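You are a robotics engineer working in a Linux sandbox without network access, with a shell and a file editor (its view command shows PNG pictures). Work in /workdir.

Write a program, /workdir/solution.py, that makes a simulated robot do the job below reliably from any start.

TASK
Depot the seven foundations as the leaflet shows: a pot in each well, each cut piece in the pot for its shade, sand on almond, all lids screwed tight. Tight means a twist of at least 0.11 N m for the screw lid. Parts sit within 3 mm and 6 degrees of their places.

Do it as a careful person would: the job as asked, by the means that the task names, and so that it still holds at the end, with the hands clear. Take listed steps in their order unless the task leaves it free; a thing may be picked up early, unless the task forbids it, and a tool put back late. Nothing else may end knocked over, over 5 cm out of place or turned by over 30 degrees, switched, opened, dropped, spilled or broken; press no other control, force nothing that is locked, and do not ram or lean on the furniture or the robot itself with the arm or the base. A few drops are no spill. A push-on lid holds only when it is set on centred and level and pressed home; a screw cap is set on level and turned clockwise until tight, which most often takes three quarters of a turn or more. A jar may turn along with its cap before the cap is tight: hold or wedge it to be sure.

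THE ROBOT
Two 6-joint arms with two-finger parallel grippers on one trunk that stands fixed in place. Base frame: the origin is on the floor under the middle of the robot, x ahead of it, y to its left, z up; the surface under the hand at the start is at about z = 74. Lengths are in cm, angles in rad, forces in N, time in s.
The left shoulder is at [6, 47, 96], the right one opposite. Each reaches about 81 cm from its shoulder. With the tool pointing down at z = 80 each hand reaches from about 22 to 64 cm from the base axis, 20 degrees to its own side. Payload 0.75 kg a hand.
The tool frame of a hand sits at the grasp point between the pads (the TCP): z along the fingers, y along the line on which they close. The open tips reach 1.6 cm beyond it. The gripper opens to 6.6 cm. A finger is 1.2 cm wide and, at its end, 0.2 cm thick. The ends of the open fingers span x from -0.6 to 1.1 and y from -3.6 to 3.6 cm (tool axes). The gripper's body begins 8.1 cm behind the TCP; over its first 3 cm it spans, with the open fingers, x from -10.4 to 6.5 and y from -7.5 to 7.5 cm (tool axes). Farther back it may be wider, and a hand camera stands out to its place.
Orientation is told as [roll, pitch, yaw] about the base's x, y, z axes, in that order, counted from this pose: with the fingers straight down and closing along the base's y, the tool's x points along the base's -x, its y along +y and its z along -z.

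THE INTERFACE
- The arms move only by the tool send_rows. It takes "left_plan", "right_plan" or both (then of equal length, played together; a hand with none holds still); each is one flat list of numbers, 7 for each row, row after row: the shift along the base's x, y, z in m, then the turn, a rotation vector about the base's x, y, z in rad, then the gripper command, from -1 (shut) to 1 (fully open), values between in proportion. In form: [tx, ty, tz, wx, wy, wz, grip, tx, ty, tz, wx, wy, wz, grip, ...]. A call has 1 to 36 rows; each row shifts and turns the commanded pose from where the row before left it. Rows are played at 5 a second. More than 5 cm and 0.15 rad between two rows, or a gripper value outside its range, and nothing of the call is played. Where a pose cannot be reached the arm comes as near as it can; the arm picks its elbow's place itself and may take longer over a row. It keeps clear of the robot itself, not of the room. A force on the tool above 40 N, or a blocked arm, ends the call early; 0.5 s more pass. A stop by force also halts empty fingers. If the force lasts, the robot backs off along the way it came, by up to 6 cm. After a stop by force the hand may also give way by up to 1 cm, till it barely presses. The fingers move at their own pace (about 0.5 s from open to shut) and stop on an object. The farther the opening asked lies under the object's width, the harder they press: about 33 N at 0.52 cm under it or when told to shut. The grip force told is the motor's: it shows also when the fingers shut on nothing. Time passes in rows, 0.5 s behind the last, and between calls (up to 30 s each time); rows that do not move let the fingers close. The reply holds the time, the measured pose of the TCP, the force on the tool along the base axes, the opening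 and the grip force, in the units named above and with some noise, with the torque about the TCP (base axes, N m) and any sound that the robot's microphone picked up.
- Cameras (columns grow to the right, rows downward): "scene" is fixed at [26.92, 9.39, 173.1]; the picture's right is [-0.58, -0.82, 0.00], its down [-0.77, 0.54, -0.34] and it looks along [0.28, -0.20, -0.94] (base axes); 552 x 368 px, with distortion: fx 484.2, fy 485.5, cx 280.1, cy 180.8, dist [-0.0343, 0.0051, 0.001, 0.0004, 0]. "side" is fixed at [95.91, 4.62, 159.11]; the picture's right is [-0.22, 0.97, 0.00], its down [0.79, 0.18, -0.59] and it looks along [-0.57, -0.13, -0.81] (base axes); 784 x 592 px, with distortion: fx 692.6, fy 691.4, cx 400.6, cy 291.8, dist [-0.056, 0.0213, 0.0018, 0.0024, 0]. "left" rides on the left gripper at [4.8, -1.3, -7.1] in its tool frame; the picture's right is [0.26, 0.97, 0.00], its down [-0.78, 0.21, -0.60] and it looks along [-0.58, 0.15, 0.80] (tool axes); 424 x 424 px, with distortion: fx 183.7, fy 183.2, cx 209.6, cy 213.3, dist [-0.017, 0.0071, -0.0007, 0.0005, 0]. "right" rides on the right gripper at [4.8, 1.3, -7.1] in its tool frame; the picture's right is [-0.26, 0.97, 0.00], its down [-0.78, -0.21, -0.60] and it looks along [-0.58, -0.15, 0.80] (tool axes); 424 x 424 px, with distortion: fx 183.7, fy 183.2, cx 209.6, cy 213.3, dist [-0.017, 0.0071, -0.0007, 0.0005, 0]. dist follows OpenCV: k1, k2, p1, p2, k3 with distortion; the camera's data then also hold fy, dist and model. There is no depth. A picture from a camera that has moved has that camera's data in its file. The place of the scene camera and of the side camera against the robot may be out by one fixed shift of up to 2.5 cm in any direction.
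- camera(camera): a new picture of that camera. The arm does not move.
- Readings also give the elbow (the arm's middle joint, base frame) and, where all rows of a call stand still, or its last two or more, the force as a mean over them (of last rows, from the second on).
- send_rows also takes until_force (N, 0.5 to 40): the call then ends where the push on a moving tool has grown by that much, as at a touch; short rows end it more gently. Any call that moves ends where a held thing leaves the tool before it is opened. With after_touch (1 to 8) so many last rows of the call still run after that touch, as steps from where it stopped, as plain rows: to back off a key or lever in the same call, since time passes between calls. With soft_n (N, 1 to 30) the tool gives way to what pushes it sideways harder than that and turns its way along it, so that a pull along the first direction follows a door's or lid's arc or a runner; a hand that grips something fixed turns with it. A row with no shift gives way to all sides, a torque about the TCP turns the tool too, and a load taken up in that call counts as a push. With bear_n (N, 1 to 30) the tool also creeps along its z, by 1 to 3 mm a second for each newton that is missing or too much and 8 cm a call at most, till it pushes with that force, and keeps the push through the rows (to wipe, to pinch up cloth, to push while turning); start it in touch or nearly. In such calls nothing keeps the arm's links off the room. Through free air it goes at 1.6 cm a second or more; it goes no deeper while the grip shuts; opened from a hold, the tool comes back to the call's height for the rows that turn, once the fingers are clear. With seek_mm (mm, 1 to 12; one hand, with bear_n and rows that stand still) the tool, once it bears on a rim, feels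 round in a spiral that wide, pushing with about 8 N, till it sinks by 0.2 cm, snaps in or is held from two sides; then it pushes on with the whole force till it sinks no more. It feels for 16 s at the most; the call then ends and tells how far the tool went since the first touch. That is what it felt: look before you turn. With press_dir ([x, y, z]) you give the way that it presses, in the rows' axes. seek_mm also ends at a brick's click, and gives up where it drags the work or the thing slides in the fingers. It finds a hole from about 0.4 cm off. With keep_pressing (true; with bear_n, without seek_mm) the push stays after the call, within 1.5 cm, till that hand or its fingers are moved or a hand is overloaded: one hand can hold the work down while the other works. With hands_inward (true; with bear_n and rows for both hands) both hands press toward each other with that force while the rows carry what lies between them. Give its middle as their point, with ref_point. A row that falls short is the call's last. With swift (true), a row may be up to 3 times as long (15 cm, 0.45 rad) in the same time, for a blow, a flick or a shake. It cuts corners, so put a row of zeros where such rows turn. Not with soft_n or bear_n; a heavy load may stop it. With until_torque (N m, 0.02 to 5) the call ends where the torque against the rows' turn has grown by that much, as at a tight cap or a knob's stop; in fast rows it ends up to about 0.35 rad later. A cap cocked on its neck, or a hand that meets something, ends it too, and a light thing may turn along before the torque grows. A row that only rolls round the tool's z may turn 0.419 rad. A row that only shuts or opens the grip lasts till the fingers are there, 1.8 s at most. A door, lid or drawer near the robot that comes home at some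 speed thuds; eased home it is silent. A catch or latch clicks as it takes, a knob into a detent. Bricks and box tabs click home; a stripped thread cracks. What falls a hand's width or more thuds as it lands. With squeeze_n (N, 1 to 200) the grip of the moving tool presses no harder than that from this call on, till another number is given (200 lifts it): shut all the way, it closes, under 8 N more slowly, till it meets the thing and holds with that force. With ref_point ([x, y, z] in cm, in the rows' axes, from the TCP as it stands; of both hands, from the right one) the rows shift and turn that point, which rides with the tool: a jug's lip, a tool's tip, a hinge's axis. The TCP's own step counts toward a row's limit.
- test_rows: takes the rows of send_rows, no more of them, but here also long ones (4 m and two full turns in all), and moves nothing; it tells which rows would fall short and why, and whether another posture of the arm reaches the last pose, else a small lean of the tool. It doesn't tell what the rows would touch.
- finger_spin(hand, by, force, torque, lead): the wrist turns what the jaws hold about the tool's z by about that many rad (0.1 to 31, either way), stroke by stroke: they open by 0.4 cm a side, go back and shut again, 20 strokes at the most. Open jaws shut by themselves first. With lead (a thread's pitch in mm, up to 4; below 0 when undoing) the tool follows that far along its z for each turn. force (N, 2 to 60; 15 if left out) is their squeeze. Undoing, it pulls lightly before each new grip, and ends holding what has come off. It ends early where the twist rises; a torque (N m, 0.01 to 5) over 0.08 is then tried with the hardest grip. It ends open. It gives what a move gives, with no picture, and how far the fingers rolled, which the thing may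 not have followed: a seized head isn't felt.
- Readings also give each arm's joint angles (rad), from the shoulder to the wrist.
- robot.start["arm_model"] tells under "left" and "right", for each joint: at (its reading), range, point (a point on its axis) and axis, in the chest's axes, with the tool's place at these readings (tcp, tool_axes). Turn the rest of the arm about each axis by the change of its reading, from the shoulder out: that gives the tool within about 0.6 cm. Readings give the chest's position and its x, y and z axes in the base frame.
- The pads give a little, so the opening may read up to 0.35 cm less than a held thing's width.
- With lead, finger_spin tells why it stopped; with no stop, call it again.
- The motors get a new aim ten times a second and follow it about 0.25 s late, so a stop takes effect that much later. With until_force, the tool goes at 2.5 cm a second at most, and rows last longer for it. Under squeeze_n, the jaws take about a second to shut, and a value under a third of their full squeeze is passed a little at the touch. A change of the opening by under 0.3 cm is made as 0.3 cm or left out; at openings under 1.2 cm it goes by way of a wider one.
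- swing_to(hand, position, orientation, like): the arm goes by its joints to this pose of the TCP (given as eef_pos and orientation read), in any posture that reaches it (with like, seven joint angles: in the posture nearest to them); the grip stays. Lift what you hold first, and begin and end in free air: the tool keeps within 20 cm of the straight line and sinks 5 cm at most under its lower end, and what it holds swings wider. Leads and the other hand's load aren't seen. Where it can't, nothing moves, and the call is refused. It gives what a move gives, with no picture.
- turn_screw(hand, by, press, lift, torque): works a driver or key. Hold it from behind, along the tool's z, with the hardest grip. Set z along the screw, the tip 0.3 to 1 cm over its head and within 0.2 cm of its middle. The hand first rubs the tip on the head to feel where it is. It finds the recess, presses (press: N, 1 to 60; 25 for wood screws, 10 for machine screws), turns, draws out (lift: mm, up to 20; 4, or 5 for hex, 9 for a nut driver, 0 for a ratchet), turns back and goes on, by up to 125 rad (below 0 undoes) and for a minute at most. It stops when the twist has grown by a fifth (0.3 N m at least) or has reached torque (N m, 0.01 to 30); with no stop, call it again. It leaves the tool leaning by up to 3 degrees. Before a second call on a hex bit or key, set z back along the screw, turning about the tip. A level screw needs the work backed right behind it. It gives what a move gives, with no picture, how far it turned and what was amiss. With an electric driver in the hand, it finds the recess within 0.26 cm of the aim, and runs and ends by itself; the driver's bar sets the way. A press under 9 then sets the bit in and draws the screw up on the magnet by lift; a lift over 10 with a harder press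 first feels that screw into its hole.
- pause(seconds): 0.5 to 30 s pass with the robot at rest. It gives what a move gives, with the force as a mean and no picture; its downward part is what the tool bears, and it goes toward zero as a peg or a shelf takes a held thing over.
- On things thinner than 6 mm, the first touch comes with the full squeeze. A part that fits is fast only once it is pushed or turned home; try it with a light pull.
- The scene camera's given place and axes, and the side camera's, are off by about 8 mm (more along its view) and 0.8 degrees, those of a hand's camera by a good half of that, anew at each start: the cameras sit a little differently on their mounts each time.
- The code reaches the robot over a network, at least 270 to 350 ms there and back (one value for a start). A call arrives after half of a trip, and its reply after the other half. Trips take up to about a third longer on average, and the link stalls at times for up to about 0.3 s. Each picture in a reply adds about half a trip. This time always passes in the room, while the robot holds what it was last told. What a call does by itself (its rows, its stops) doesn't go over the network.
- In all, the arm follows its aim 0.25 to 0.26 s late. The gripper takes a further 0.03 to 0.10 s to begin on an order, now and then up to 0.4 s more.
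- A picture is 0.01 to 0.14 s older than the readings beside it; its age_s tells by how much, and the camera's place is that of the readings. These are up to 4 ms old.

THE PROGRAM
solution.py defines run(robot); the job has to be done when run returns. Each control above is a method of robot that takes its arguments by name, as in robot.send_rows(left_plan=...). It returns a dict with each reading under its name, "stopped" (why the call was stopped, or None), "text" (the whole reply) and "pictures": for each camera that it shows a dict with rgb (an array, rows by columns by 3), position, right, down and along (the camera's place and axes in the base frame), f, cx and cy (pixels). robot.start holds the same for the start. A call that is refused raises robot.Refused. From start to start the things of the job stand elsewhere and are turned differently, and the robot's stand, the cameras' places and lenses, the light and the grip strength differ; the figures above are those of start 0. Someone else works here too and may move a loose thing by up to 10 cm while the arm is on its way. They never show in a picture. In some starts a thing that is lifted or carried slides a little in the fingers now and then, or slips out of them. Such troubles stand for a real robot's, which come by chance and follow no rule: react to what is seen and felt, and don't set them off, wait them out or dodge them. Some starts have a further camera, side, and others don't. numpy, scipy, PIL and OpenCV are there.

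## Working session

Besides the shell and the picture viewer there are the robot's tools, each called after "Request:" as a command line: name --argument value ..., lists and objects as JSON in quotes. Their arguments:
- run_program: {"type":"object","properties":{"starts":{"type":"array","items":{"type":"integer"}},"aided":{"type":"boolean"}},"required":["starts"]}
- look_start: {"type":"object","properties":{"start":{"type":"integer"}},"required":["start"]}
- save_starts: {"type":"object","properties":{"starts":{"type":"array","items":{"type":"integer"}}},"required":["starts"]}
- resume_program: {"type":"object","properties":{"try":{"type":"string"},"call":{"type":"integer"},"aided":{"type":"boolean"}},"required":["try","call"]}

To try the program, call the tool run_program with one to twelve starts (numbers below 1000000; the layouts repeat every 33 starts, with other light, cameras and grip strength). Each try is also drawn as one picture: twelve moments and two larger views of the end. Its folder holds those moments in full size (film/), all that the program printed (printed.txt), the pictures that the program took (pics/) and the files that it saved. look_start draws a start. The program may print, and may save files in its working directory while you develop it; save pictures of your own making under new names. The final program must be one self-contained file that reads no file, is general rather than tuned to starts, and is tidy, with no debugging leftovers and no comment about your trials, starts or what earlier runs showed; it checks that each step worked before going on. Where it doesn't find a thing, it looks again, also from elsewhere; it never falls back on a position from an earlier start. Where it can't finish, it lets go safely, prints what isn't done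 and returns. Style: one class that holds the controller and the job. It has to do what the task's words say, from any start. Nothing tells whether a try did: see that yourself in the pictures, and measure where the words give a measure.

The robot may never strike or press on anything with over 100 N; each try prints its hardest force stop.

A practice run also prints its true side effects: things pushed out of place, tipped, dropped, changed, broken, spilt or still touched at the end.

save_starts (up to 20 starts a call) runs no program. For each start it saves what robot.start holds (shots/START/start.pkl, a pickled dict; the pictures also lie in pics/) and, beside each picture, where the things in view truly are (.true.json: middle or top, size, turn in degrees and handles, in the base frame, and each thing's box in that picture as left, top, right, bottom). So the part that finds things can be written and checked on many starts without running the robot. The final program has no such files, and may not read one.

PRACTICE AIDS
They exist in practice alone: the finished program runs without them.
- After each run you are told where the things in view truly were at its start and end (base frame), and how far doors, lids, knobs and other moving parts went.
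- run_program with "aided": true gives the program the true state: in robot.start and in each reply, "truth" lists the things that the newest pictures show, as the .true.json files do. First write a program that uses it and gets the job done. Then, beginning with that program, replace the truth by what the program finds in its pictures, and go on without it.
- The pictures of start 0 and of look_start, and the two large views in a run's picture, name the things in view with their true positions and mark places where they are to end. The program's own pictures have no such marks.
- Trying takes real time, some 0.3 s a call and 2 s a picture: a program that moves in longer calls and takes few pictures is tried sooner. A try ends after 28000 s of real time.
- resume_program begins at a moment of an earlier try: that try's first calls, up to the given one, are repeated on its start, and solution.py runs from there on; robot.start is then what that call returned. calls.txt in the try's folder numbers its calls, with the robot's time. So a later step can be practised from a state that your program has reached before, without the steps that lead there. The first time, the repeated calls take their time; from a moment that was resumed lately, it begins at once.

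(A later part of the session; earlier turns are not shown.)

```bash
cd /workdir; cat src/b_obj.py
```

```text
# ---------------------------------------------------------------- the loose things
# Each thing's frame lies in the middle of its underside, with z along its axis.

POT_HALF, POT_SHOULDER, POT_HEIGHT, POT_FLOOR = 1.8, 1.7, 2.44, 0.52
NECK_OUTER, NECK_INNER = 1.55, 1.29
LID_RADIUS, LID_HEIGHT = 1.85, 1.1
PIECE_RADIUS, PIECE_HEIGHT = 0.9, 0.97
POT_BODY = rounded_rectangle((-1.815, 1.815, -1.815, 1.815), 0.42, 0.3)
POT_NECK = circle(NECK_OUTER, 44)
POT_BORE = circle(NECK_INNER, 40)[0], -circle(NECK_INNER, 40)[1]
LID_RIM, PIECE_RIM = circle(LID_RADIUS - 0.05, 64), circle(PIECE_RADIUS - 0.02, 40)


def neck_edges(eye):
    return np.concatenate([silhouette(POT_NECK, 1.87, POT_HEIGHT, eye), silhouette(POT_BORE, 1.78, POT_HEIGHT, eye)])


def pot_edges(eye):
    return np.concatenate([silhouette(POT_BODY, 0.09, POT_SHOULDER, eye), neck_edges(eye)])


def lid_edges(eye):
    return silhouette(LID_RIM, 0.09, LID_HEIGHT, eye, 1)


def piece_edges(eye):
    return silhouette(PIECE_RIM, 0.02, PIECE_HEIGHT - 0.02, eye)


def blueness(rgb):
    return rgb @ np.float32([-1.3, 0, 2.0])


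def lightness(rgb):
    return rgb @ np.float32([0.2, 0.3, 0.5])


def warmth(rgb):
    return 150 * (rgb[..., 0] - rgb[..., 2]) / (rgb.mean(-1) + 25)


# A kind of thing: how it looks (rings are radius, softness and weight of its round edges from above)
# and how it is gripped (turns are the hand's possible yaws about it).
ANY_TURN = np.radians(np.arange(-180, 180, 15))
POT = Record(name="pot", outline=POT_BODY[0], height=POT_HEIGHT, width=2 * POT_HALF,
             edges=pot_edges, contrast=blueness, least=1.0, clear=0.68, yaws=np.radians(np.arange(0, 90, 7.5)),
             rings=((1.6, 0.15, -0.5), (2.0, 0.25, -0.3), (1.15, 0.15, 0.4)),
             turns=np.radians([0, 90, 180, 270]), grip_height=1.27, squeeze=12)
LID = Record(name="lid", outline=LID_RIM[0], height=LID_HEIGHT, width=2 * LID_RADIUS,
             edges=lid_edges, contrast=lightness, least=1.5, clear=1.0, yaws=[0.0], rings=((1.82, 0.15, 1.0),),
             turns=ANY_TURN, grip_height=0.6, squeeze=12)
PIECE = Record(name="piece", outline=PIECE_RIM[0], height=PIECE_HEIGHT, width=2 * PIECE_RADIUS,
               edges=piece_edges, contrast=warmth, least=2.5, clear=0.7, yaws=[0.0], rings=((0.9, 0.15, -1.0),),
               turns=ANY_TURN, grip_height=0.6, squeeze=3)


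def hull_of(kind, frame):
    return carry(frame, np.r_[kind.outline, kind.outline + kind.height * Z])


def middle_of(kind, frame):
    return carry(frame, kind.height / 2 * Z)


def tilt_of(frame):
    return np.arccos(np.clip(frame[2, 2], -1, 1))


def yaw_of(frame):
    return np.arctan2(frame[1, 0] - frame[0, 1], frame[0, 0] + frame[1, 1])


def tinted(view, kind):
    return altered(view, grey=kind.contrast(view.rgb).astype(np.float32))


def beyond_mat(position):
    """Signed distance from the mat's edge and the direction away from the mat."""
    low, high = np.array([MAT[0], MAT[2]]) + 1.5, np.array([MAT[1], MAT[3]]) - 1.5
    away = position[:2] - np.clip(position[:2], low, high)
    return norm(away) - 1.5, np.r_[away / (norm(away) + 1e-9), 0]


def resting(kind, position, yaw, support):
    """Pose of a thing that stands on the "mat", on the "table" or aslant on the mat's "edge"."""
    axes = turn(yaw * Z)
    if support != "edge":
        return pose((*position[:2], MAT_Z if support == "mat" else TABLE_Z), axes)
    distance, outward = beyond_mat(position)
    extent = (kind.outline @ axes.T @ outward).max()
    slope = np.arctan2(MAT_Z - TABLE_Z, max(distance, -0.5) + 0.96 * extent + 1e-9)
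    return pose((*position[:2], TABLE_Z + extent * np.sin(slope)), turn(slope * np.cross(Z, outward)) @ axes)


def supports(position, doubt):
    distance = beyond_mat(position)[0]
    return [name for name, low, high in (("mat", -99, 0.1), ("table", 1.7, 999), ("edge", -0.5, 2.4))
            if low - doubt < distance < high + doubt]


def slope_field(view, kind, blur):
    """Gradients of the picture, with all clear edges counting alike."""
    slopes = np.dstack(np.gradient(cv2.GaussianBlur(view.grey, (0, 0), blur))[::-1])
    return (slopes * ((view.hidden == 0) / (norm(slopes, axis=2) + kind.least))[..., None]).astype(np.float32)


def agreement(views, kind, frames, shifts=np.zeros((1, 3))):
    """How well the thing's edges agree with the views, from -1 to 1, for each pose moved by each shift."""
    scores, counts = np.zeros((len(frames), len(shifts))), np.full((len(frames), 1), 5.0)
    for view in views:
        field = slope_field(view, kind, 1.0)
        for score, count, frame in zip(scores, counts, frames):
            _, pixels, normals, _ = edge_pixels(view, frame, kind.edges(carry(inv(frame), view.pose[:3, 3]))[::2])
            moves = project(view, middle_of(kind, frame) + shifts) - project(view, middle_of(kind, frame))
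            score += (sample(field, pixels + moves[:, None], cv2.INTER_LINEAR) * normals).sum((1, 2))
            count += len(pixels)
    return scores / counts


def scan(views, kind, frames, shifts):
    """Of the given poses, each moved by each of the shifts, the one that agrees best with the views."""
    scores = agreement(views, kind, frames, shifts)
    which, where = np.unravel_index(scores.argmax(), scores.shape)
    return shifted(frames[which], shifts[where])


def square_of_shifts(span, first=X, second=Y, step=0.12):
    steps = np.arange(-span, span + step / 2, step)
    return (steps[:, None, None] * first + steps[:, None] * second).reshape(-1, 3)


def measure(views, kind, position, span):
    """Fit a thing that stands within span of the position.  Returns the best fit."""
    views, fits = [tinted(view, kind) for view in views], []
    for support in supports(position, span):
        frame = scan(views, kind, [resting(kind, position, yaw, support) for yaw in kind.yaws], square_of_shifts(span))
        for reaches in ((3, 2), (2, 1.5)):
            middle = middle_of(kind, frame)
            guess = resting(kind, frame[:3, 3], yaw_of(frame), support)
            guess = shifted(guess, (middle - middle_of(kind, guess)) * (1, 1, 0))
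            lean = 0.03 if support == "edge" else 0.004
            fit = fit_edges(views, kind.edges, guess, spread((0.3, 0.3, 0.06), (lean, lean, 0.1)), reaches,
                            middle_of(kind, guess), kind.least)
            frame = fit.pose
        if support in supports(frame[:3, 3], 0.15):
            fits.append(altered(fit, score=fit.share + agreement(views, kind, [frame])[0, 0] - 0.03 * (support == "edge")))
    return max(fits, key=lambda fit: fit.score, default=Record(pose=pose(position), score=0.0))


def view_weight(view, points):
    """How much a view counts at these points: the nearer and steeper it is, the more."""
    sight = points - view.pose[:3, 3]
    seen = in_sight(view, project(view, points)) & (sight @ view.pose[:3, 2] > 1)
    return seen * sight[..., 2] ** 4 / norm(sight, axis=-1) ** 6


def ring_votes(views, kind, grid, step):
    """For each point of a level grid, how clearly the thing's round edges lie about it."""
    slopes, weights = 0, 1e-15
    for view in views:
        tone = sample(kind.contrast(view.rgb).astype(np.float32), project(view, grid), cv2.INTER_LINEAR)
        slope, weight = np.dstack(np.gradient(cv2.GaussianBlur(tone, (0, 0), 1.0))), view_weight(view, grid)
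        slopes = slopes + slope * (weight / (norm(slope, axis=2) + 0.7 * kind.least))[..., None]
        weights = weights + weight
    offsets = np.dstack(np.mgrid[-18:19, -18:19]) * step
    distance = norm(offsets, axis=2) + 1e-9
    profile = sum(gain * np.exp(-0.5 * ((distance - radius) / soft) ** 2) / (radius * soft) for radius, soft, gain in kind.rings)
    kernels = offsets * (profile / distance)[..., None] * step ** 2 / (2 * np.pi) ** 1.5
    return sum(cv2.filter2D(slopes[..., axis] / weights, -1, kernels[..., axis]) for axis in (0, 1))


def detect(views, kind, step=0.15):
    """Fits of all that looks like this kind of thing on the table and the mat, the clearest first."""
    grids = [plane_grid(WORK_AREA, support + 0.9 * kind.height, step) for support in (TABLE_Z, MAT_Z)]
    votes = np.max([ring_votes(views, kind, grid, step) for grid in grids], 0)
    spots = plane_grid(WORK_AREA, TABLE_Z, step).reshape(-1, 3)
    gaps = np.min([above_block(spots, PALETTE, 99), above_block(spots, RACK, 99), from_leaflet(spots) + 3], 0)
    votes *= gaps.reshape(votes.shape) > 0.4 * kind.width
    peaks = (votes == cv2.dilate(votes, np.ones((27, 27)))) & (votes > 0.2)
    fits = []
    for vote, spot in sorted(zip(votes[peaks], grids[0][peaks]), key=lambda peak: -peak[0])[:14]:
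        nearest = sorted(views, key=lambda view: -view_weight(view, spot[None])[0])[:3]
        fits.append(altered(measure(nearest, kind, spot, 0.7), vote=vote))
    return sorted((fit for fit in fits if fit.score + fit.vote > kind.clear + 0.35), key=lambda fit: -fit.score - fit.vote)


# ---------------------------------------------------------------- room for the hand

def grip_pose(kind, yaw, lean):
    """Pose of the tool in the frame of the thing that it grips."""
    return pose(kind.grip_height * Z, pointing(yaw, lean)) @ pose(-TIP)


def hand_points(width):
    """Points on the surface of the fingers and of the gripper's body, in the tool's frame."""
    depth, across, outward = (part.ravel() for part in np.meshgrid(
        [0, 0.4, 0.8, 1.3, 2, 3, 4, 5.5, 7, 8.5, 9.7], np.linspace(0, 1, 4), [0, 1]))
    finger = np.c_[-0.17 - 0.364 * depth + across * (0.96 + 0.57 * depth),
                   width / 2 + 0.1 * depth + outward * (0.21 + 0.33 * depth), TIP[2] - depth]
    body = np.array(list(itertools.product(np.linspace(-10.4, 6.5, 7), np.linspace(-7.5, 7.5, 7), (-8.1, -13))))
    return np.r_[finger, finger * (1, -1, 1), body[(body[:, 0] > -6) | (np.abs(body[:, 1]) < 5.1)]]


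def above_block(points, area, top):
    """Distance of points from a block that stands on the table."""
    gaps = np.c_[np.maximum(area[0] - points[:, 0], points[:, 0] - area[1]),
                 np.maximum(area[2] - points[:, 1], points[:, 1] - area[3]), points[:, 2] - top]
    return norm(np.maximum(gaps, 0), axis=1) + np.minimum(gaps.max(1), 0)


def above_post(points, centre, radius, top):
    gaps = np.c_[norm(points[:, :2] - centre[:2], axis=1) - radius, points[:, 2] - top]
    return norm(np.maximum(gaps, 0), axis=1) + np.minimum(gaps.max(1), 0)


def from_thing(points, kind, frame):
    local = carry(inv(frame), points)
    if kind is POT:
        return above_block(local, (-POT_HALF, POT_HALF, -POT_HALF, POT_HALF), kind.height)
    return above_post(local, np.zeros(2), kind.width / 2, kind.height)


def from_leaflet(points):
    """Distance from the room that the leaflet may take up behind the rack."""
    return np.maximum((17.5 + 0.25 * (points[:, 2] - TABLE_Z) - points[:, 0]), np.abs(points[:, 1] + 1) - 24)


class Lost(Exception):
    """A thing is not where it was thought to be."""
```

```bash
cd /workdir; cat src/c_ctl.py
```

```text
class Depotter:
    """Controls both arms and does the job."""

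    def __init__(self, robot):
        self.robot = robot
        self.arms = [self.make_arm(name) for name in ("left", "right")]
        self.left, self.right = self.arms
        self.things = []

    # ------------------------------------------------------------ arm model

    def make_arm(self, name):
        start = self.robot.start
        shoulder = np.array(start["arm_model"][name]["point"][1]) + start["chest position"]
        arm = Record(name=name, shoulder=shoulder, base=pose(shoulder), grip=OPEN, held=None, parked=False,
                     mount=pose(MOUNT[name][:3], turn(MOUNT[name][3:])), errors=np.zeros(15),
                     error_covariance=np.diag(np.r_[[0.05] * 6, [2.5] * 3, LOCAL_ERROR] ** 2),
                     lag=np.r_[np.zeros(6), SAG, FRICTION_BAND, np.zeros(6)], balance=np.ones(3, np.float32),
                     lag_covariance=np.diag(np.r_[AIM_DOUBT, SAG_DOUBT, 0.3 * FRICTION_BAND, [0.003] * 6] ** 2))
        self.read(arm, start)
        arm.aim = forward(arm.q - self.lag_terms(arm.q, np.zeros(6)) @ arm.lag[6:])
        return arm

    @staticmethod
    def read(arm, reply):
        axes = Rotation.from_euler("xyz", reply[arm.name + "_orientation"]).as_matrix() @ DOWN
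        arm.q = backward(pose(np.array(reply[arm.name + "_eef_pos"]) - arm.shoulder, axes))
        arm.width = reply[arm.name + "_gripper_width"]

    @staticmethod
    def tool(arm, q=None, errors=None):
        """True pose of the tool.  The errors are joint offsets, a shift of the arm and a local twist."""
        errors = arm.errors if errors is None else errors
        nominal = arm.base @ forward((arm.q if q is None else q) + errors[:6])
        return nudge(shifted(nominal, errors[6:9]), errors[9:])

    @staticmethod
    def joints(arm, tool):
        nominal = shifted(nudge(tool, -arm.errors[9:]), -arm.errors[6:9])
        return backward(inv(arm.base) @ nominal) - arm.errors[:6]

    def reaches(self, arm, tool, reach=REACH):
        if norm(wrist_of(tool) - arm.base[:3, 3] - arm.errors[6:9]) > reach + 1.2:
            return False
        q = self.joints(arm, tool)
        return bool(norm(wrist_of(forward(q))) < reach and (q > JOINT_LOW).all() and (q < JOINT_HIGH).all())

    # ------------------------------------------------------------ motion

    @staticmethod
    def lag_terms(q, side):
        """How sag under the hand's weight, friction and drift add to each commanded joint angle."""
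        heights = [carry(forward(q + step), -10 * Z)[2] for step in np.r_[np.zeros((1, 6)), 1e-4 * np.eye(6)]]
        return np.c_[np.diag((heights[0] - np.array(heights[1:])) / 1e-4), -np.diag(side), np.eye(6)]

    def learn_lag(self, arm, start, side, noise):
        """Update the lag model from where the joints came to rest.  Its first part corrects the known aim."""
        moved = arm.q - start
        side = np.where((side == 0) & (np.abs(moved) > 0.002), np.sign(moved), side)
        aimed = backward(arm.aim)
        by_aim = inv(jacobian(forward, aimed))
        by_aim[:, 3:] = by_aim[:, 3:] @ arm.aim[:3, :3]
        terms = np.c_[by_aim, self.lag_terms(arm.q, side)][side != 0]
        arm.lag_covariance[18:, 18:] += np.eye(6) * (0.004 ** 2 * norm(moved) + 0.0004 ** 2)
        gain = arm.lag_covariance @ terms.T @ inv(terms @ arm.lag_covariance @ terms.T + noise ** 2 * np.eye(len(terms)))
        arm.lag = arm.lag + gain @ ((arm.q - aimed)[side != 0] - terms @ arm.lag)
        arm.lag_covariance = arm.lag_covariance - gain @ terms @ arm.lag_covariance
        arm.aim = shifted(arm.aim, arm.lag[:3]) @ pose(rotation=turn(arm.lag[3:6]))
        arm.lag[:6] = 0

    def play(self, arm, path, width=None, hold=0, free=True, **options):
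        """Follow a list of joint vectors, leading each joint by its lag.  True unless stopped."""
        arm.grip = arm.grip if width is None else float(np.clip(width, 0, OPEN))
        grip = 2 * arm.grip / OPEN - 1
        start, here, side, rows = arm.q, arm.q, np.zeros(6), []
        before = self.tool(arm)
        for q in path:
            moving = np.abs(q - here) > 0.0007
            side, here = np.where(moving, np.sign(q - here), side), np.where(moving, q, here)
            aim = forward(here - self.lag_terms(here, side) @ arm.lag[6:])
            step = twist_between(arm.aim, aim)
            count = int(max(norm(step[:3]) / 4.8, norm(step[3:]) / 0.145)) + 1
            rows += [[*step[:3] / 100 / count, *step[3:] / count, grip]] * count
            arm.aim = aim
        rows += [[0] * 6 + [grip]] * max(hold, not rows)
        for first in range(0, len(rows), 36):
            plan = [float(value) for row in rows[first:first + 36] for value in row]
            arm.reply = self.robot.send_rows(**{arm.name + "_plan": plan}, **options)
            if arm.reply["stopped"]:
                break
        self.read(arm, arm.reply)
        if arm.reply["stopped"]:
            arm.aim = forward(arm.q)
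            arm.lag_covariance[:6, :6] += np.diag((2 * AIM_DOUBT) ** 2)
        elif free and hold:
            self.learn_lag(arm, start, side, 0.0015)
        self.forget_local_error(arm, twist_between(before, self.tool(arm)))
        if arm.reply["stopped"]: print("      STOPPED", arm.reply["stopped"], arm.width)  #DBG
        if arm.held and arm.width < arm.held.kind.width - 0.6:
            raise Lost
        return not arm.reply["stopped"]

    @staticmethod
    def forget_local_error(arm, travel):
        keep = np.r_[np.ones(9), np.full(6, np.exp(-norm(travel[:3]) / 15 - norm(travel[3:]) / 1.0))]
        arm.errors = arm.errors * keep
        arm.error_covariance = arm.error_covariance * np.outer(keep, keep)
        arm.error_covariance[9:, 9:] += np.diag(LOCAL_ERROR ** 2 * (1 - keep[9:] ** 2))

    @staticmethod
    def fractions(twist, step, ease):
        """Stations along a stretch, closer together toward its end if it is to be eased."""
        length = max(norm(twist[:3]) / step, norm(twist[3:]) / (0.035 * step))
        stations = np.linspace(0, 1, int(length * (1.6 if ease else 1)) + 2)[1:]
        return np.sin(stations * np.pi / 2) if ease else stations

    def line(self, arm, targets, step=2.0, start=None):
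        """Joint path along straight lines through the target poses."""
        path, start = [], self.tool(arm) if start is None else start
        for index, target in enumerate(targets):
            twist = twist_between(start, target)
            if norm(twist) < 1e-6:
                continue
            path += [self.joints(arm, nudge(start, part * twist))
                     for part in self.fractions(twist, step, index == len(targets) - 1)]
            start = target
        return path

    def sweep(self, arm, start, end):
        """Joint path between two poses on which the wrist goes straight."""
        first, last = self.joints(arm, start), self.joints(arm, end)
        wrists = wrist_of(forward(first)), wrist_of(forward(last))
        size = np.r_[wrists[1] - wrists[0], np.abs(last - first)[3:].max(), 0, 0]
        return [np.r_[arm_angles(wrists[0] + part * size[:3]), (first + part * (last - first))[3:]]
                for part in self.fractions(size, 3.6, True)]

    def move(self, arm, *targets, step=2.0, **options):
        return self.play(arm, self.line(arm, targets, step), **options)

    def settle(self, arm, target, level=0.04, height=0.08, angle=0.015, tries=6):
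        """Bring the fingertips to the target within the given limits, moving as few joints as will do."""
        limits = np.array([level, level, height, angle, angle, angle])
        for _ in range(tries):
            error = twist_between(self.tool(arm) @ pose(TIP), target @ pose(TIP)) / limits
            if np.abs(error).max() < 1:
                return True
            effect = jacobian(lambda q: self.tool(arm, q) @ pose(TIP), arm.q) / limits[:, None]
            for joints in ([3, 4, 5], [2, 3, 4, 5], [0, 2, 3, 4, 5], [0, 1, 2, 3, 4, 5]):
                step = np.linalg.lstsq(effect[:, joints], error, rcond=None)[0]
                if np.abs(effect[:, joints] @ step - error).max() < 0.7:
                    break
            print("      settle", (error * limits * ([10] * 3 + [1000] * 3)).round(1), joints)  #DBG
            if not self.play(arm, [arm.q + np.eye(6)[:, joints] @ step], hold=2):
                break
        return False

    def room(self, points, ignore=()):
        """Least distance of the points from everything that stands on the table."""
        gaps = [above_block(points, RACK, RACK_Z), from_leaflet(points)]
        gaps += [above_post(points, np.array([STICK_X, y]), STICK_RADIUS, STICK_Z) for y in STICK_Y]
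        gaps += [from_thing(points, thing.kind, thing.pose) for thing in self.things
                 if not any(thing is other for other in ignore)]
        return float(np.min(gaps))

    @staticmethod
    def headroom(points):
        """Least height of the points above the table, the mat and the palette."""
        return float(np.min([points[:, 2] - TABLE_Z, above_block(points, MAT, MAT_Z),
                             above_block(points, np.add(PALETTE, (-0.7, 0.7, -0.7, 0.7)), PALETTE_Z)]))

    def load_points(self, arm):
        points = hand_points(arm.width)
        return np.r_[points, hull_of(arm.held.kind, arm.hold)] if arm.held else points

    def travel(self, arm, target, **options):
        """Go to a pose in free air by the lowest way that clears everything."""
        start, points = self.tool(arm), self.load_points(arm)
        ignore = [arm.held]
        for rise in (0, 2, 4, 6, 8, 11, 14):
            height = min(start[2, 3], target[2, 3]) + rise
            first, last = (self.within_reach(arm, shifted(end, max(height - end[2, 3], 0) * Z)) for end in (start, target))
            across = self.sweep(arm, first, last)
            swept = [carry(self.tool(arm, q), points) for q in across]
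            ends = [min(self.room(part, ignore), self.headroom(part)) for part in (carry(start, points), carry(target, points))]
            if min(min(self.room(part, ignore), self.headroom(part)) for part in swept) > min(1.5, *np.add(ends, rise / 2 - 0.1)):
                break
        path = self.line(arm, [first]) + across + self.line(arm, [target], start=last)
        return self.play(arm, path, **{"hold": 2, **options})

    def within_reach(self, arm, tool):
        """The pose, drawn toward the shoulder if it lies too far out."""
        outward = wrist_of(tool) - arm.base[:3, 3] - arm.errors[6:9]
        return shifted(tool, -outward * max(1 - (REACH + 0.5) / norm(outward), 0) * (1, 1, 0))

    # ------------------------------------------------------------ calibration

    def picture(self, name):
        return make_view(self.robot.camera(camera=name)["pictures"][name])

    def hand_view(self, arm, view=None, q=None):
        """The hand camera's picture at its pose in the work frame, with the fingers masked."""
        view = view or self.picture(arm.name)
        view = hide(altered(view, pose=arm.mount, rgb=view.rgb * arm.balance), finger_hulls(arm.width), 2)
        return altered(view, pose=self.tool(arm, q) @ arm.mount)

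    def register(self, arm, view, q=None, search=False):
        """Correct the arm's model by where the view shows the fixture.  Returns the corrected view."""
        sensitivity = jacobian(lambda errors: self.tool(arm, q, errors), arm.errors)
        covariance = sensitivity @ arm.error_covariance @ sensitivity.T
        pivot = self.tool(arm, q)[:3, 3]
        bare = hide(view, [hull_of(thing.kind, thing.pose) for thing in self.things if thing is not arm.held]
                    + ([hull_of(arm.held.kind, self.tool(arm) @ arm.hold)] if arm.held else []))
        if search:
            found = search_fixture(view, np.zeros(2), 9, np.radians([-6, -3, 0, 3, 6]), np.radians([-4, 0, 4]))
            fit = fit_edges([view], fixture_edges, found.pose, spread(2.0, 0.08), (2, 1.5), pivot)
            fit.twist = twist_between(pose(pivot), fit.pose @ pose(pivot))
        else:
            doubt = 25 * np.sqrt(np.trace(covariance[:3, :3])) + 200 * np.sqrt(np.trace(covariance[3:, 3:]))
            reaches = [reach for reach in (10, 7, 5, 4) if reach < 2 * doubt] + [3, 2, 1.5]
            fit = fit_edges([bare], fixture_edges, np.eye(4), 4 * covariance, reaches, pivot)
        view.fit = fit
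        if fit.matched < (150 if search else 30) or fit.share < (0.6 if search else 0.45):
            return altered(view, registered=False)
        noise = inv(fit.information + inv(spread(10.0, 1.0))) + spread(0.01, 0.0005)
        seen = fit.twist if search else inv(fit.information + inv(spread(10.0, 1.0))) @ inv(fit.covariance) @ fit.twist
        gain = arm.error_covariance @ sensitivity.T @ inv(covariance + noise)
        arm.errors = arm.errors - gain @ seen
        arm.error_covariance = arm.error_covariance - gain @ sensitivity @ arm.error_covariance
        return altered(view, pose=self.tool(arm, q) @ arm.mount, registered=True)

    def look(self, arm):
        return self.register(arm, self.hand_view(arm))

    def find_fixture(self):
        """Set the work frame from a fixed camera."""
        for name in ("scene", "side"):
            if name in self.robot.start["pictures"]:
                view = self.picture(name)
                fit = search_fixture(view, np.array([48.0, 0.0]), 28, np.radians(np.arange(-45, 46, 3)), [0])
                if fit.share > 0.4:
                    yaw = np.arctan2(fit.pose[1, 0], fit.pose[0, 0])
                    work = pose(carry(fit.pose, PALETTE_Z * Z) * (1, 1, 0), turn(yaw * Z))
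                    for arm in self.arms:
                        arm.base = inv(work) @ pose(arm.shoulder)
                    return altered(view, pose=inv(fit.pose) @ view.pose)

    def park(self, arm):
        if not arm.parked:
            self.travel(arm, arm.base @ pose((28, 0, 2), DOWN), hold=0)
            arm.parked = True

    def take_turn(self, arm):
        """Clear the table for this arm."""
        self.park(self.right if arm is self.left else self.left)
        arm.parked = False

    def survey_poses(self, arm):
        """Poses from which the hand camera sees the fixture and this arm's half of the table."""
        side = 1 if arm is self.left else -1
        for x, y, z, yaw, lean in ((-13, 9, 93, 0, 0), (-17, 8, 90, -45, 10), (-8, 12, 88, -80, 10), (-4, 22, 92, -90, 0),
                                   (-19, 27, 93, -15, 0), (-4, 29, 93, -15, 0), (8, 27, 94, -20, 15), (-3, 12, 86, -10, 15)):
            options = (pose((x - back, side * (y + back), z), pointing(np.radians(side * yaw), np.radians(lean)))
                       for back in range(15))
            yield next(tool for tool in options if self.reaches(arm, tool))

    def calibrate(self, arm):
        """Tour the survey poses; find the camera's mount from the fingers and the arm's errors from the fixture."""
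        self.take_turn(arm)
        shots = []
        for target in self.survey_poses(arm):
            self.play(arm, self.sweep(arm, self.tool(arm), target), width=OPEN, hold=3)
            shots.append((self.picture(arm.name), arm.q))
        backdrop = np.percentile([view.grey for view, _ in shots], 75, axis=0).astype(np.float32)
        fingers = fit_edges([altered(shots[0][0], pose=arm.mount, grey=backdrop)], lambda eye: finger_edges(OPEN),
                            np.eye(4), spread(0.4, 0.005), (18, 14, 10, 6, 4, 3, 2, 2), arm.mount[:3, 3], least=6)
        arm.mount = inv(fingers.pose) @ arm.mount
        print(arm.name, "fingers", fingers.matched, round(fingers.share, 2), end=" | ")  #DBG
        for index, (view, q) in enumerate(shots):
            self.forget_local_error(arm, np.full(6, 100.0))
            view = self.register(arm, self.hand_view(arm, view, q), q, search=index < 3)
            print(int(view.registered), view.fit.matched, round(view.fit.share, 2), end="; ")  #DBG
        self.forget_local_error(arm, np.full(6, 100.0))
        arm.balance = white_balance([self.hand_view(arm, view, q) for view, q in shots])
        return [self.hand_view(arm, view, q) for view, q in shots]
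```

```bash
cd /workdir; cat src/d_job.py; cat src/z_rec.py; cat e8.py; cat e10.py; cat dv.py; cat t21.py; cat tl.py; cat tt.py
```

```text
    # ------------------------------------------------------------ finding things

    def of_kind(self, kind):
        return [thing for thing in self.things if thing.kind is kind]

    def discover(self, views, kind):
        """Add what the views show of a kind and is not yet known, up to six things."""
        for fit in detect(views, kind):
            gaps = [norm(thing.pose[:2, 3] - fit.pose[:2, 3]) for thing in self.things]
            if len(self.of_kind(kind)) < len(WELL_Y) and min(gaps, default=99) > 2.5:
                self.things.append(Record(kind=kind, pose=fit.pose, done=False))
                print("found", kind.name, fit.pose[:3, 3].round(1), round(np.degrees(tilt_of(fit.pose))), round(fit.score, 2))  #DBG

    def prepare(self):
        self.find_fixture()
        views = self.calibrate(self.left) + self.calibrate(self.right)
        self.pieces = [Record(kind=PIECE, pose=pose((STICK_X, y, STICK_Z)), done=False) for y in STICK_Y]
        self.things += self.pieces
        self.discover(views, POT)
        self.discover(views, LID)

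    # ------------------------------------------------------------ planning

    def stance(self, arm, kind, frame, lean, opening, ignore):
        """Cost and yaw of the best way to hold the hand about a thing in this pose, or None."""
        options, hand = [], hand_points(opening)
        for yaw in kind.turns:
            tool = frame @ grip_pose(kind, yaw, lean)
            if self.reaches(arm, tool, REACH - 0.4) and self.reaches(arm, shifted(tool, 3.5 * Z)):
                room, headroom = self.room(carry(tool, hand), ignore), self.headroom(carry(tool, hand))
                if room > 0.25 and headroom > 0.03:
                    options.append((abs(self.joints(arm, tool)[5]) - min(room, 1.2) - 3 * min(headroom, 0.4), yaw))
        return min(options, default=None)

    def plan(self, arm, thing, goal, ignore=()):
        """The least slanted grip with which the arm can take the thing and set it down at the goal, or None."""
        kind, ignore = thing.kind, [thing, *ignore]
        for lean in np.radians(np.arange(0, 55, 3)):
            give = self.stance(arm, kind, goal, lean, kind.width + 0.8, ignore)
            take = give and self.stance(arm, kind, thing.pose, lean, kind.width + 1.4, ignore)
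            if take:
                return Record(arm=arm, lean=lean, grip=grip_pose(kind, take[1], lean),
                              goal=goal @ pose(rotation=turn((give[1] - take[1]) * Z)))
        return None

    def best_plan(self, thing, goal, ignore=()):
        plans = [self.plan(arm, thing, goal, ignore) for arm in self.arms]
        return min(filter(None, plans), key=lambda plan: plan.lean, default=None)

    # ------------------------------------------------------------ taking and letting go

    def sight(self, view, thing):
        """Correct the pose of a thing that lies right before the camera."""
        kind = thing.kind
        if kind is PIECE:
            fit = fit_edges([tinted(view, kind)], kind.edges, thing.pose, spread((0.1, 0.1, 0.05), 0.003), (3, 2, 1.5), least=kind.least)
            fit.score = fit.share + agreement([tinted(view, kind)], kind, [fit.pose])[0, 0]
        else:
            fit = measure([view], kind, thing.pose[:3, 3], 0.8)
        print("   sight", kind.name, round(fit.score, 2), fit.pose[:3, 3] - thing.pose[:3, 3], view.fit.matched)  #DBG
        self.note("sight", view, kind, fit.pose)  #DBG
        if fit.score < kind.clear:
            raise Lost
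        change = yaw_of(thing.pose) - yaw_of(fit.pose)
        thing.pose = fit.pose @ pose(rotation=turn((np.round(change / (np.pi / 2)) * np.pi / 2 if kind is POT else change) * Z))

    def pick(self, arm, thing, grip):
        kind = thing.kind
        self.take_turn(arm)
        self.travel(arm, shifted(thing.pose @ grip, (kind.height + 1.3) * Z), width=OPEN if kind is not PIECE else 4.5)
        self.sight(self.look(arm), thing)
        tool = thing.pose @ grip
        self.move(arm, shifted(tool, (kind.height - kind.grip_height + 0.6) * Z), tool, width=kind.width + 1.4, hold=2)
        self.settle(arm, tool, 0.1, 0.08, 0.025)
        arm.held = thing
        self.play(arm, [arm.q], width=0, hold=1, free=False, squeeze_n=kind.squeeze)
        arm.hold = inv(self.tool(arm)) @ thing.pose
        arm.hold[1, 3] = 0
        print("   grip", arm.width, arm.reply[arm.name + "_grip_force"])  #DBG
        self.move(arm, shifted(self.tool(arm), 2.0 * Z), hold=2)

    def check_hold(self, arm, view):
        """Measure how the held thing sits in the fingers."""
        kind = arm.held.kind
        seen = tinted(altered(view, pose=arm.mount), kind)
        fit = fit_edges([seen], kind.edges, arm.hold, spread((0.15, 0.08, 0.15), (0.015, 0.04, 0.02)), (4, 3, 2, 1.5),
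                        middle_of(kind, arm.hold), kind.least)
        score = fit.share + agreement([seen], kind, [fit.pose])[0, 0]
        print("   hold", round(score, 2), fit.twist, np.sqrt(np.diag(fit.covariance)), view.fit.matched, view.fit.twist)  #DBG
        self.note("hold", view, kind, self.tool(arm) @ fit.pose)  #DBG
        if score > kind.clear:
            arm.hold = fit.pose

    def let_go(self, arm, gap=0.8):
        thing, arm.held = arm.held, None
        thing.pose = self.tool(arm) @ arm.hold
        self.play(arm, [], width=thing.kind.width + gap, hold=1, free=False)
        self.move(arm, shifted(self.tool(arm), 3.0 * Z), hold=2)

    def held_error(self, arm, goal):
        """The twist that would bring the held thing to the goal."""
        return twist_between(self.tool(arm) @ arm.hold, goal)

    def bring(self, arm, goal, height):
        """Carry the held thing to the given height above the goal."""
        self.travel(arm, shifted(goal, height * Z) @ inv(arm.hold))

    def insert_pot(self, arm, goal, offset=np.zeros(3)):
        """Dip one corner into the well, push it into the well's corner, then level the pot and lower it."""
        inward = np.sign(arm.base[:3, 3] - goal[:3, 3]) * (1, 1, 0)
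        corner = goal[:3, 3] + POT_HALF * inward

        def slanted(slant, push, height):
            frame = nudge(goal, np.r_[push * inward + height * Z + offset, slant * np.cross(Z, inward)], corner)
            return frame @ inv(arm.hold)

        self.travel(arm, slanted(0.1, -0.25, WELL_DEPTH + 0.9))
        view = self.look(arm)
        self.note("over", view, POT, self.tool(arm) @ arm.hold)  #DBG
        self.move(arm, slanted(0.1, -0.25, WELL_DEPTH + 0.2), hold=2)
        self.settle(arm, slanted(0.1, -0.25, WELL_DEPTH + 0.2), 0.12, 0.15, 0.02)
        for stage in ((0.1, -0.25, WELL_DEPTH - 0.5), (0.1, 0.25, WELL_DEPTH - 0.6), (0, 0.2, -0.1), (0, 0, -0.2)):
            self.move(arm, slanted(*stage), step=0.4, hold=1, free=False)
            print("      stage", stage, twist_between(self.tool(arm), slanted(*stage)), arm.reply[arm.name + "_ft_force"])  #DBG
        error = self.held_error(arm, goal)
        print("   inserted", error)  #DBG
        return error[2] > -0.25


import pickle, traceback, base64, zlib, copy
KINDS = {k.name: k for k in (POT, LID, PIECE)}
class Rec:
    def __init__(s, robot):
        s.r = robot; s.start = robot.start; s.Refused = robot.Refused; s.log = []; s.n = 0; s.truth = None
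    def __getattr__(s, name):
        def call(**kw):
            out = getattr(s.r, name)(**kw); s.n += 1
            s.truth = out.get('truth') or s.truth
            s.log.append((name, kw, {k: v for k, v in out.items() if k != 'pictures'})); return out
        return call
KEEP = {'notes': [], 'ckpt': {}}
def _note(self, label, view, kind=None, frame=None):
    KEEP['notes'].append((label, altered(view, rgb=np.clip(view.rgb, 0, 255).round().astype(np.uint8), grey=None), kind and kind.name, frame, self.robot.n))
def _checkpoint(self, label):
    state = {k: v for k, v in vars(self).items() if k != 'robot'}
    for t in self.things + getattr(self, 'pieces', []): t.kind = getattr(t.kind, 'name', t.kind)
    KEEP['ckpt'][label] = (self.robot.n, pickle.dumps(state))
    for t in self.things + getattr(self, 'pieces', []): t.kind = KINDS.get(t.kind, t.kind) if isinstance(t.kind, str) else t.kind
    print('== checkpoint', label, self.robot.n)
Depotter.note = _note; Depotter.checkpoint = _checkpoint
def restore(robot):
    d = Depotter.__new__(Depotter); n, state = pickle.loads(zlib.decompress(base64.b64decode(STATE)))
    vars(d).update(pickle.loads(state)); d.robot = robot; robot.n = n
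    for t in d.things + d.pieces: t.kind = KINDS[t.kind] if isinstance(t.kind, str) else t.kind
    return d
np.set_printoptions(precision=3, suppress=True, linewidth=200)
def run(robot):
    rec = Rec(robot)
    try:
        main(rec, KEEP)
    except Exception:
        traceback.print_exc(file=__import__('sys').stdout)
    pickle.dump(rec.log, open('log.pkl', 'wb')); pickle.dump(KEEP, open('keep.pkl', 'wb'))


def main(robot, keep):
    d = Depotter(robot); d.prepare(); d.checkpoint('ready')
    pots = sorted(d.of_kind(POT), key=lambda t: t.pose[1, 3])
    for thing, well in ((pots[0], 5), (pots[1], 2), (pots[2], 0)):
        goal = pose((0, WELL_Y[well], PALETTE_Z - WELL_DEPTH))
        plan = d.best_plan(thing, goal)
        if not plan: print('no plan'); continue
        arm = plan.arm; print('plan', arm.name, np.degrees(plan.lean), thing.pose[:3, 3], well)
        d.pick(arm, thing, plan.grip); d.check_hold(arm, d.look(arm)); d.checkpoint(f'held{well}')
        d.insert_pot(arm, plan.goal); d.let_go(arm); d.note('placed', d.look(arm), POT, goal); thing.pose = goal
    d.checkpoint('pots')
    for k, well in ((2, 2), (5, 5), (6, 5)):
        thing = d.pieces[k]
        goal = pose((0, WELL_Y[well], PALETTE_Z - WELL_DEPTH + 2.4 - 0.2))
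        pot = min(d.of_kind(POT), key=lambda t: norm(t.pose[:3, 3] - goal[:3, 3]))
        plan = d.best_plan(thing, goal, [pot])
        if not plan: print('no plan'); continue
        arm = plan.arm; print('plan', arm.name, np.degrees(plan.lean), thing.pose[:3, 3], well)
        d.pick(arm, thing, plan.grip); d.check_hold(arm, d.look(arm))
        d.bring(arm, plan.goal, 1.2); d.check_hold(arm, d.look(arm))
        tool = plan.goal @ inv(arm.hold)
        tool = shifted(tool, (PALETTE_Z - WELL_DEPTH + 2.4 + 0.15 - carry(tool, hand_points(1.8))[:, 2].min()) * Z)
        d.move(arm, tool, step=0.7, hold=2); d.settle(arm, tool, 0.08, 0.1, 0.03)
        d.check_hold(arm, d.look(arm)); print('   at', d.held_error(arm, goal)); d.checkpoint(f'piece{k}')
        d.let_go(arm, 0.7); thing.pose = pose((0, WELL_Y[well], PALETTE_Z - WELL_DEPTH + POT_FLOOR + (k == 6) * 0.93))
        d.note('placed', d.look(arm), PIECE, thing.pose)
    d.checkpoint('pieces')


def show(d, arm, label, ref):
    r = arm.reply
    print('     ', label, twist_between(ref, d.tool(arm) @ arm.hold), 'F', r[arm.name + '_ft_force'], 'M', r[arm.name + '_moment'], arm.width, r[arm.name + '_grip_force'], r['text'][r['text'].find('ound'):][:80] if 'ound' in r['text'] else '')

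def main(robot, keep):
    d = restore(robot)
    lids = sorted(d.of_kind(LID), key=lambda t: t.pose[1, 3])
    thing, well = lids[2], 5
    top = pose((0, WELL_Y[well], PALETTE_Z - WELL_DEPTH + POT_HEIGHT))
    pot = min(d.of_kind(POT), key=lambda t: norm(t.pose[:3, 3] - top[:3, 3]))
    pcs = [t for t in d.pieces if t.pose[0, 3] < 3]
    plan = d.best_plan(thing, shifted(top, -0.5 * Z), [pot] + pcs); arm = plan.arm
    print('plan', arm.name, np.degrees(plan.lean), thing.pose[:3, 3])
    d.pick(arm, thing, plan.grip); d.check_hold(arm, d.look(arm))
    top = shifted(plan.goal, 0.5 * Z)
    d.bring(arm, top, 1.5); d.check_hold(arm, d.look(arm))
    d.move(arm, shifted(top, 0.25 * Z) @ inv(arm.hold), step=0.7, hold=2); d.check_hold(arm, d.look(arm))
    d.settle(arm, shifted(top, 0.25 * Z) @ inv(arm.hold), 0.05, 0.12, 0.015); show(d, arm, 'hover', top)
    d.checkpoint('hover')
    for h in (-0.2, -0.5, -0.8, -1.2):
        d.move(arm, shifted(top, h * Z) @ inv(arm.hold), step=0.5, hold=2, free=False); show(d, arm, h, top)
    d.note('pressed', d.look(arm), LID, d.tool(arm) @ arm.hold)
    hold = arm.hold; grip = d.tool(arm); d.let_go(arm)
    v = d.look(arm)
    f = fit_edges([tinted(v, LID)], lid_edges, thing.pose, spread((.1, .1, .3), .03), (4, 3, 2, 1.5), middle_of(LID, thing.pose), 1.5)
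    print('resting', f.share, twist_between(top, f.pose)); d.note('rest', v, LID, f.pose)
    d.checkpoint('rest')
    seat = pose((0, WELL_Y[well], f.pose[2, 3]))
    az = np.arctan2(*(seat[:3, 3] - arm.base[:3, 3])[1::-1])
    for stroke in range(4):
        at = lambda a, dz=0: shifted(seat, dz * Z) @ grip_pose(LID, az + a, 0)
        d.move(arm, shifted(d.tool(arm), 0.0 * Z), at(1.0, 1.5), at(1.0), width=4.9, hold=2); d.settle(arm, at(1.0), 0.1, 0.1, 0.03)
        d.play(arm, [arm.q], width=0, hold=1, free=False, squeeze_n=12)
        arm.hold = inv(at(1.0)) @ seat; show(d, arm, 'grip', seat)
        for a in np.arange(0.6, -1.01, -0.4):
            d.move(arm, at(a, -0.3), hold=2, free=False); show(d, arm, round(a - 1, 1), seat)
        d.play(arm, [arm.q], width=4.9, hold=1, free=False); show(d, arm, 'open', seat)
        d.move(arm, shifted(d.tool(arm), 2.5 * Z), hold=2); v = d.look(arm)
        f = fit_edges([tinted(v, LID)], lid_edges, seat, spread((.05, .05, .3), .02), (4, 3, 2, 1.5), middle_of(LID, seat), 1.5)
        print('resting', f.share, twist_between(top, f.pose)); d.note('rest', v, LID, f.pose); seat[2, 3] = f.pose[2, 3]
        d.checkpoint(f'stroke{stroke}')
    print(arm.reply['text'])
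import pickle,time,sys,glob
exec(open('/workdir/src/a_geo.py').read())
for _f in sorted(glob.glob('/workdir/src/[bcd]_*.py')): _src=globals().get('_src','')+open(_f).read()
exec(_src)
from mont import mont
from tr import truth
np.set_printoptions(precision=2,suppress=True,linewidth=220)
def lk(run,name='keep'): return pickle.load(open(glob.glob(f'/workdir/runs/{run}*')[0]+f'/{name}.pkl','rb'))
def fullview(v):
    rgb=v.rgb.astype(np.float32); return altered(v,rgb=rgb,grey=rgb.mean(2))
def crop(v,P,half=3.0,size=420,gain=1.0,marks=()):
    uv=project(v,np.array(P,float)); w=v.focal[0]*half/((P-v.pose[:3,3])@v.pose[:3,2]); sc=size/2/w
    M=np.array([[sc,0,size/2-uv[0]*sc],[0,sc,size/2-uv[1]*sc]]); im=cv2.warpAffine(v.rgb.astype(np.float32),M,(size,size),flags=cv2.INTER_CUBIC)
    if gain!=1: im=(im-np.median(im.reshape(-1,3),0))*gain+110
    im=np.clip(im,0,255).astype(np.uint8)
    for Q,col in marks:
        for u in (project(v,Q) if Q.shape[-1]==3 else Q): cv2.circle(im,tuple((M@np.r_[u,1]).round().astype(int).tolist()),1,col,-1)
    return im[...,::-1].copy()
def overlay(v,E,T=np.eye(4),sc=3,box=None,reach=2):
    im=cv2.resize(np.clip(v.rgb,0,255).astype(np.uint8),None,fx=sc,fy=sc,interpolation=cv2.INTER_CUBIC)
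    pts,pix,nr,seen=edge_pixels(v,T,E); off,ok=find_steps(v.grey,pix,nr,reach,3)
    for u,n,o,k in zip(pix,nr,off,ok):
        a=tuple(((u+.5)*sc-.5).round().astype(int).tolist())
        cv2.circle(im,a,1,(0,255,0) if k else (255,0,0),-1)
        if k: cv2.line(im,a,tuple(((u+n*o*6+.5)*sc-.5).round().astype(int).tolist()),(255,0,255),1)
    if box: im=im[box[1]*sc:box[3]*sc,box[0]*sc:box[2]*sc]
    return im[...,::-1].copy()
NAMES=['cocoa','chestnut','amber','toffee','honey','almond','sand']
def survey(s,run='012'):
    K=pickle.load(open(f'/workdir/runs/{run}_start{s}/keep.pkl','rb')); T=K['truth']
    org=np.mean([np.array(t['centre'])-(9.6,STICK_Y[NAMES.index(t['name'].split()[1])],0) for t in T if 'cut' in t['name']],0)*(1,1,0)
    for t in T: t['p']=np.array(t.get('centre',t.get('top')))-org
    K['org']=org; K['views']=[fullview(v) for v in K['left']+K['right']]
    return K
from dv import *
K=lk(sys.argv[1]); o=[]; L=[]
KD={'pot':POT,'lid':LID,'piece':PIECE}
sel=sys.argv[2].split(',') if len(sys.argv)>2 and sys.argv[2] else None
rng=[int(a) for a in sys.argv[3].split(':')] if len(sys.argv)>3 else (0,1e9)
size=int(sys.argv[4]) if len(sys.argv)>4 else 260
for label,v,kn,T,n in K['notes']:
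    if T is None or not rng[0]<=n<=rng[1] or (sel and not all(s in (label,kn) for s in sel)): continue
    v=fullview(v); k=KD[kn]; E=k.edges(carry(inv(T),v.pose[:3,3]))
    o.append(crop(v,middle_of(k,T),3.4 if kn!='piece' else 2.6,size,1.2,[(carry(T,E[::3,:3]),(255,0,0))])); L.append(f'{label} {n}')
mont(o,'v/a.png',1600//size,labels=L)
from dv import *
Lg=lk(sys.argv[1],'log'); a,b=int(sys.argv[2]),int(sys.argv[3]); off=int(sys.argv[4]) if len(sys.argv)>4 else 0
for i,(name,kw,r) in enumerate(Lg,1+off):
    if a<=i<=b:
        if name=='camera': print(i,'camera'); continue
        arm='left' if 'left_plan' in kw or kw.get('hand')=='left' else 'right'; P=np.array(kw.get(arm+'_plan',[0]*7)).reshape(-1,7)
        print(i,arm[0],len(P),(P[:,:3].sum(0)*100).round(2),'g',P[-1,6].round(2),'t',r['time_s'],r[arm+'_eef_pos'],r[arm+'_orientation'],'F',r[arm+'_ft_force'],'M',r[arm+'_moment'],r[arm+'_gripper_width'],r[arm+'_grip_force'],r['stopped'] or '')
from dv import *
Lg=lk(sys.argv[1],'log'); off=int(sys.argv[2]); keys=sys.argv[3].split(','); last=None
for i,(name,kw,r) in enumerate(Lg,1+off):
    T=r.get('truth')
    if not T: continue
    T=T['things'] if isinstance(T,dict) else T
    s=' '.join(f"{t['name'].split()[1]}{t['centre']} {t['yaw']:.0f}/{t['tilt']}" for t in T if any(k in t['name'] for k in keys) and 45<t['centre'][0]<51 and t['centre'][2]>76.1)
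    if s!=last: print(i,name,r.get('time_s'),s)
    last=s
```

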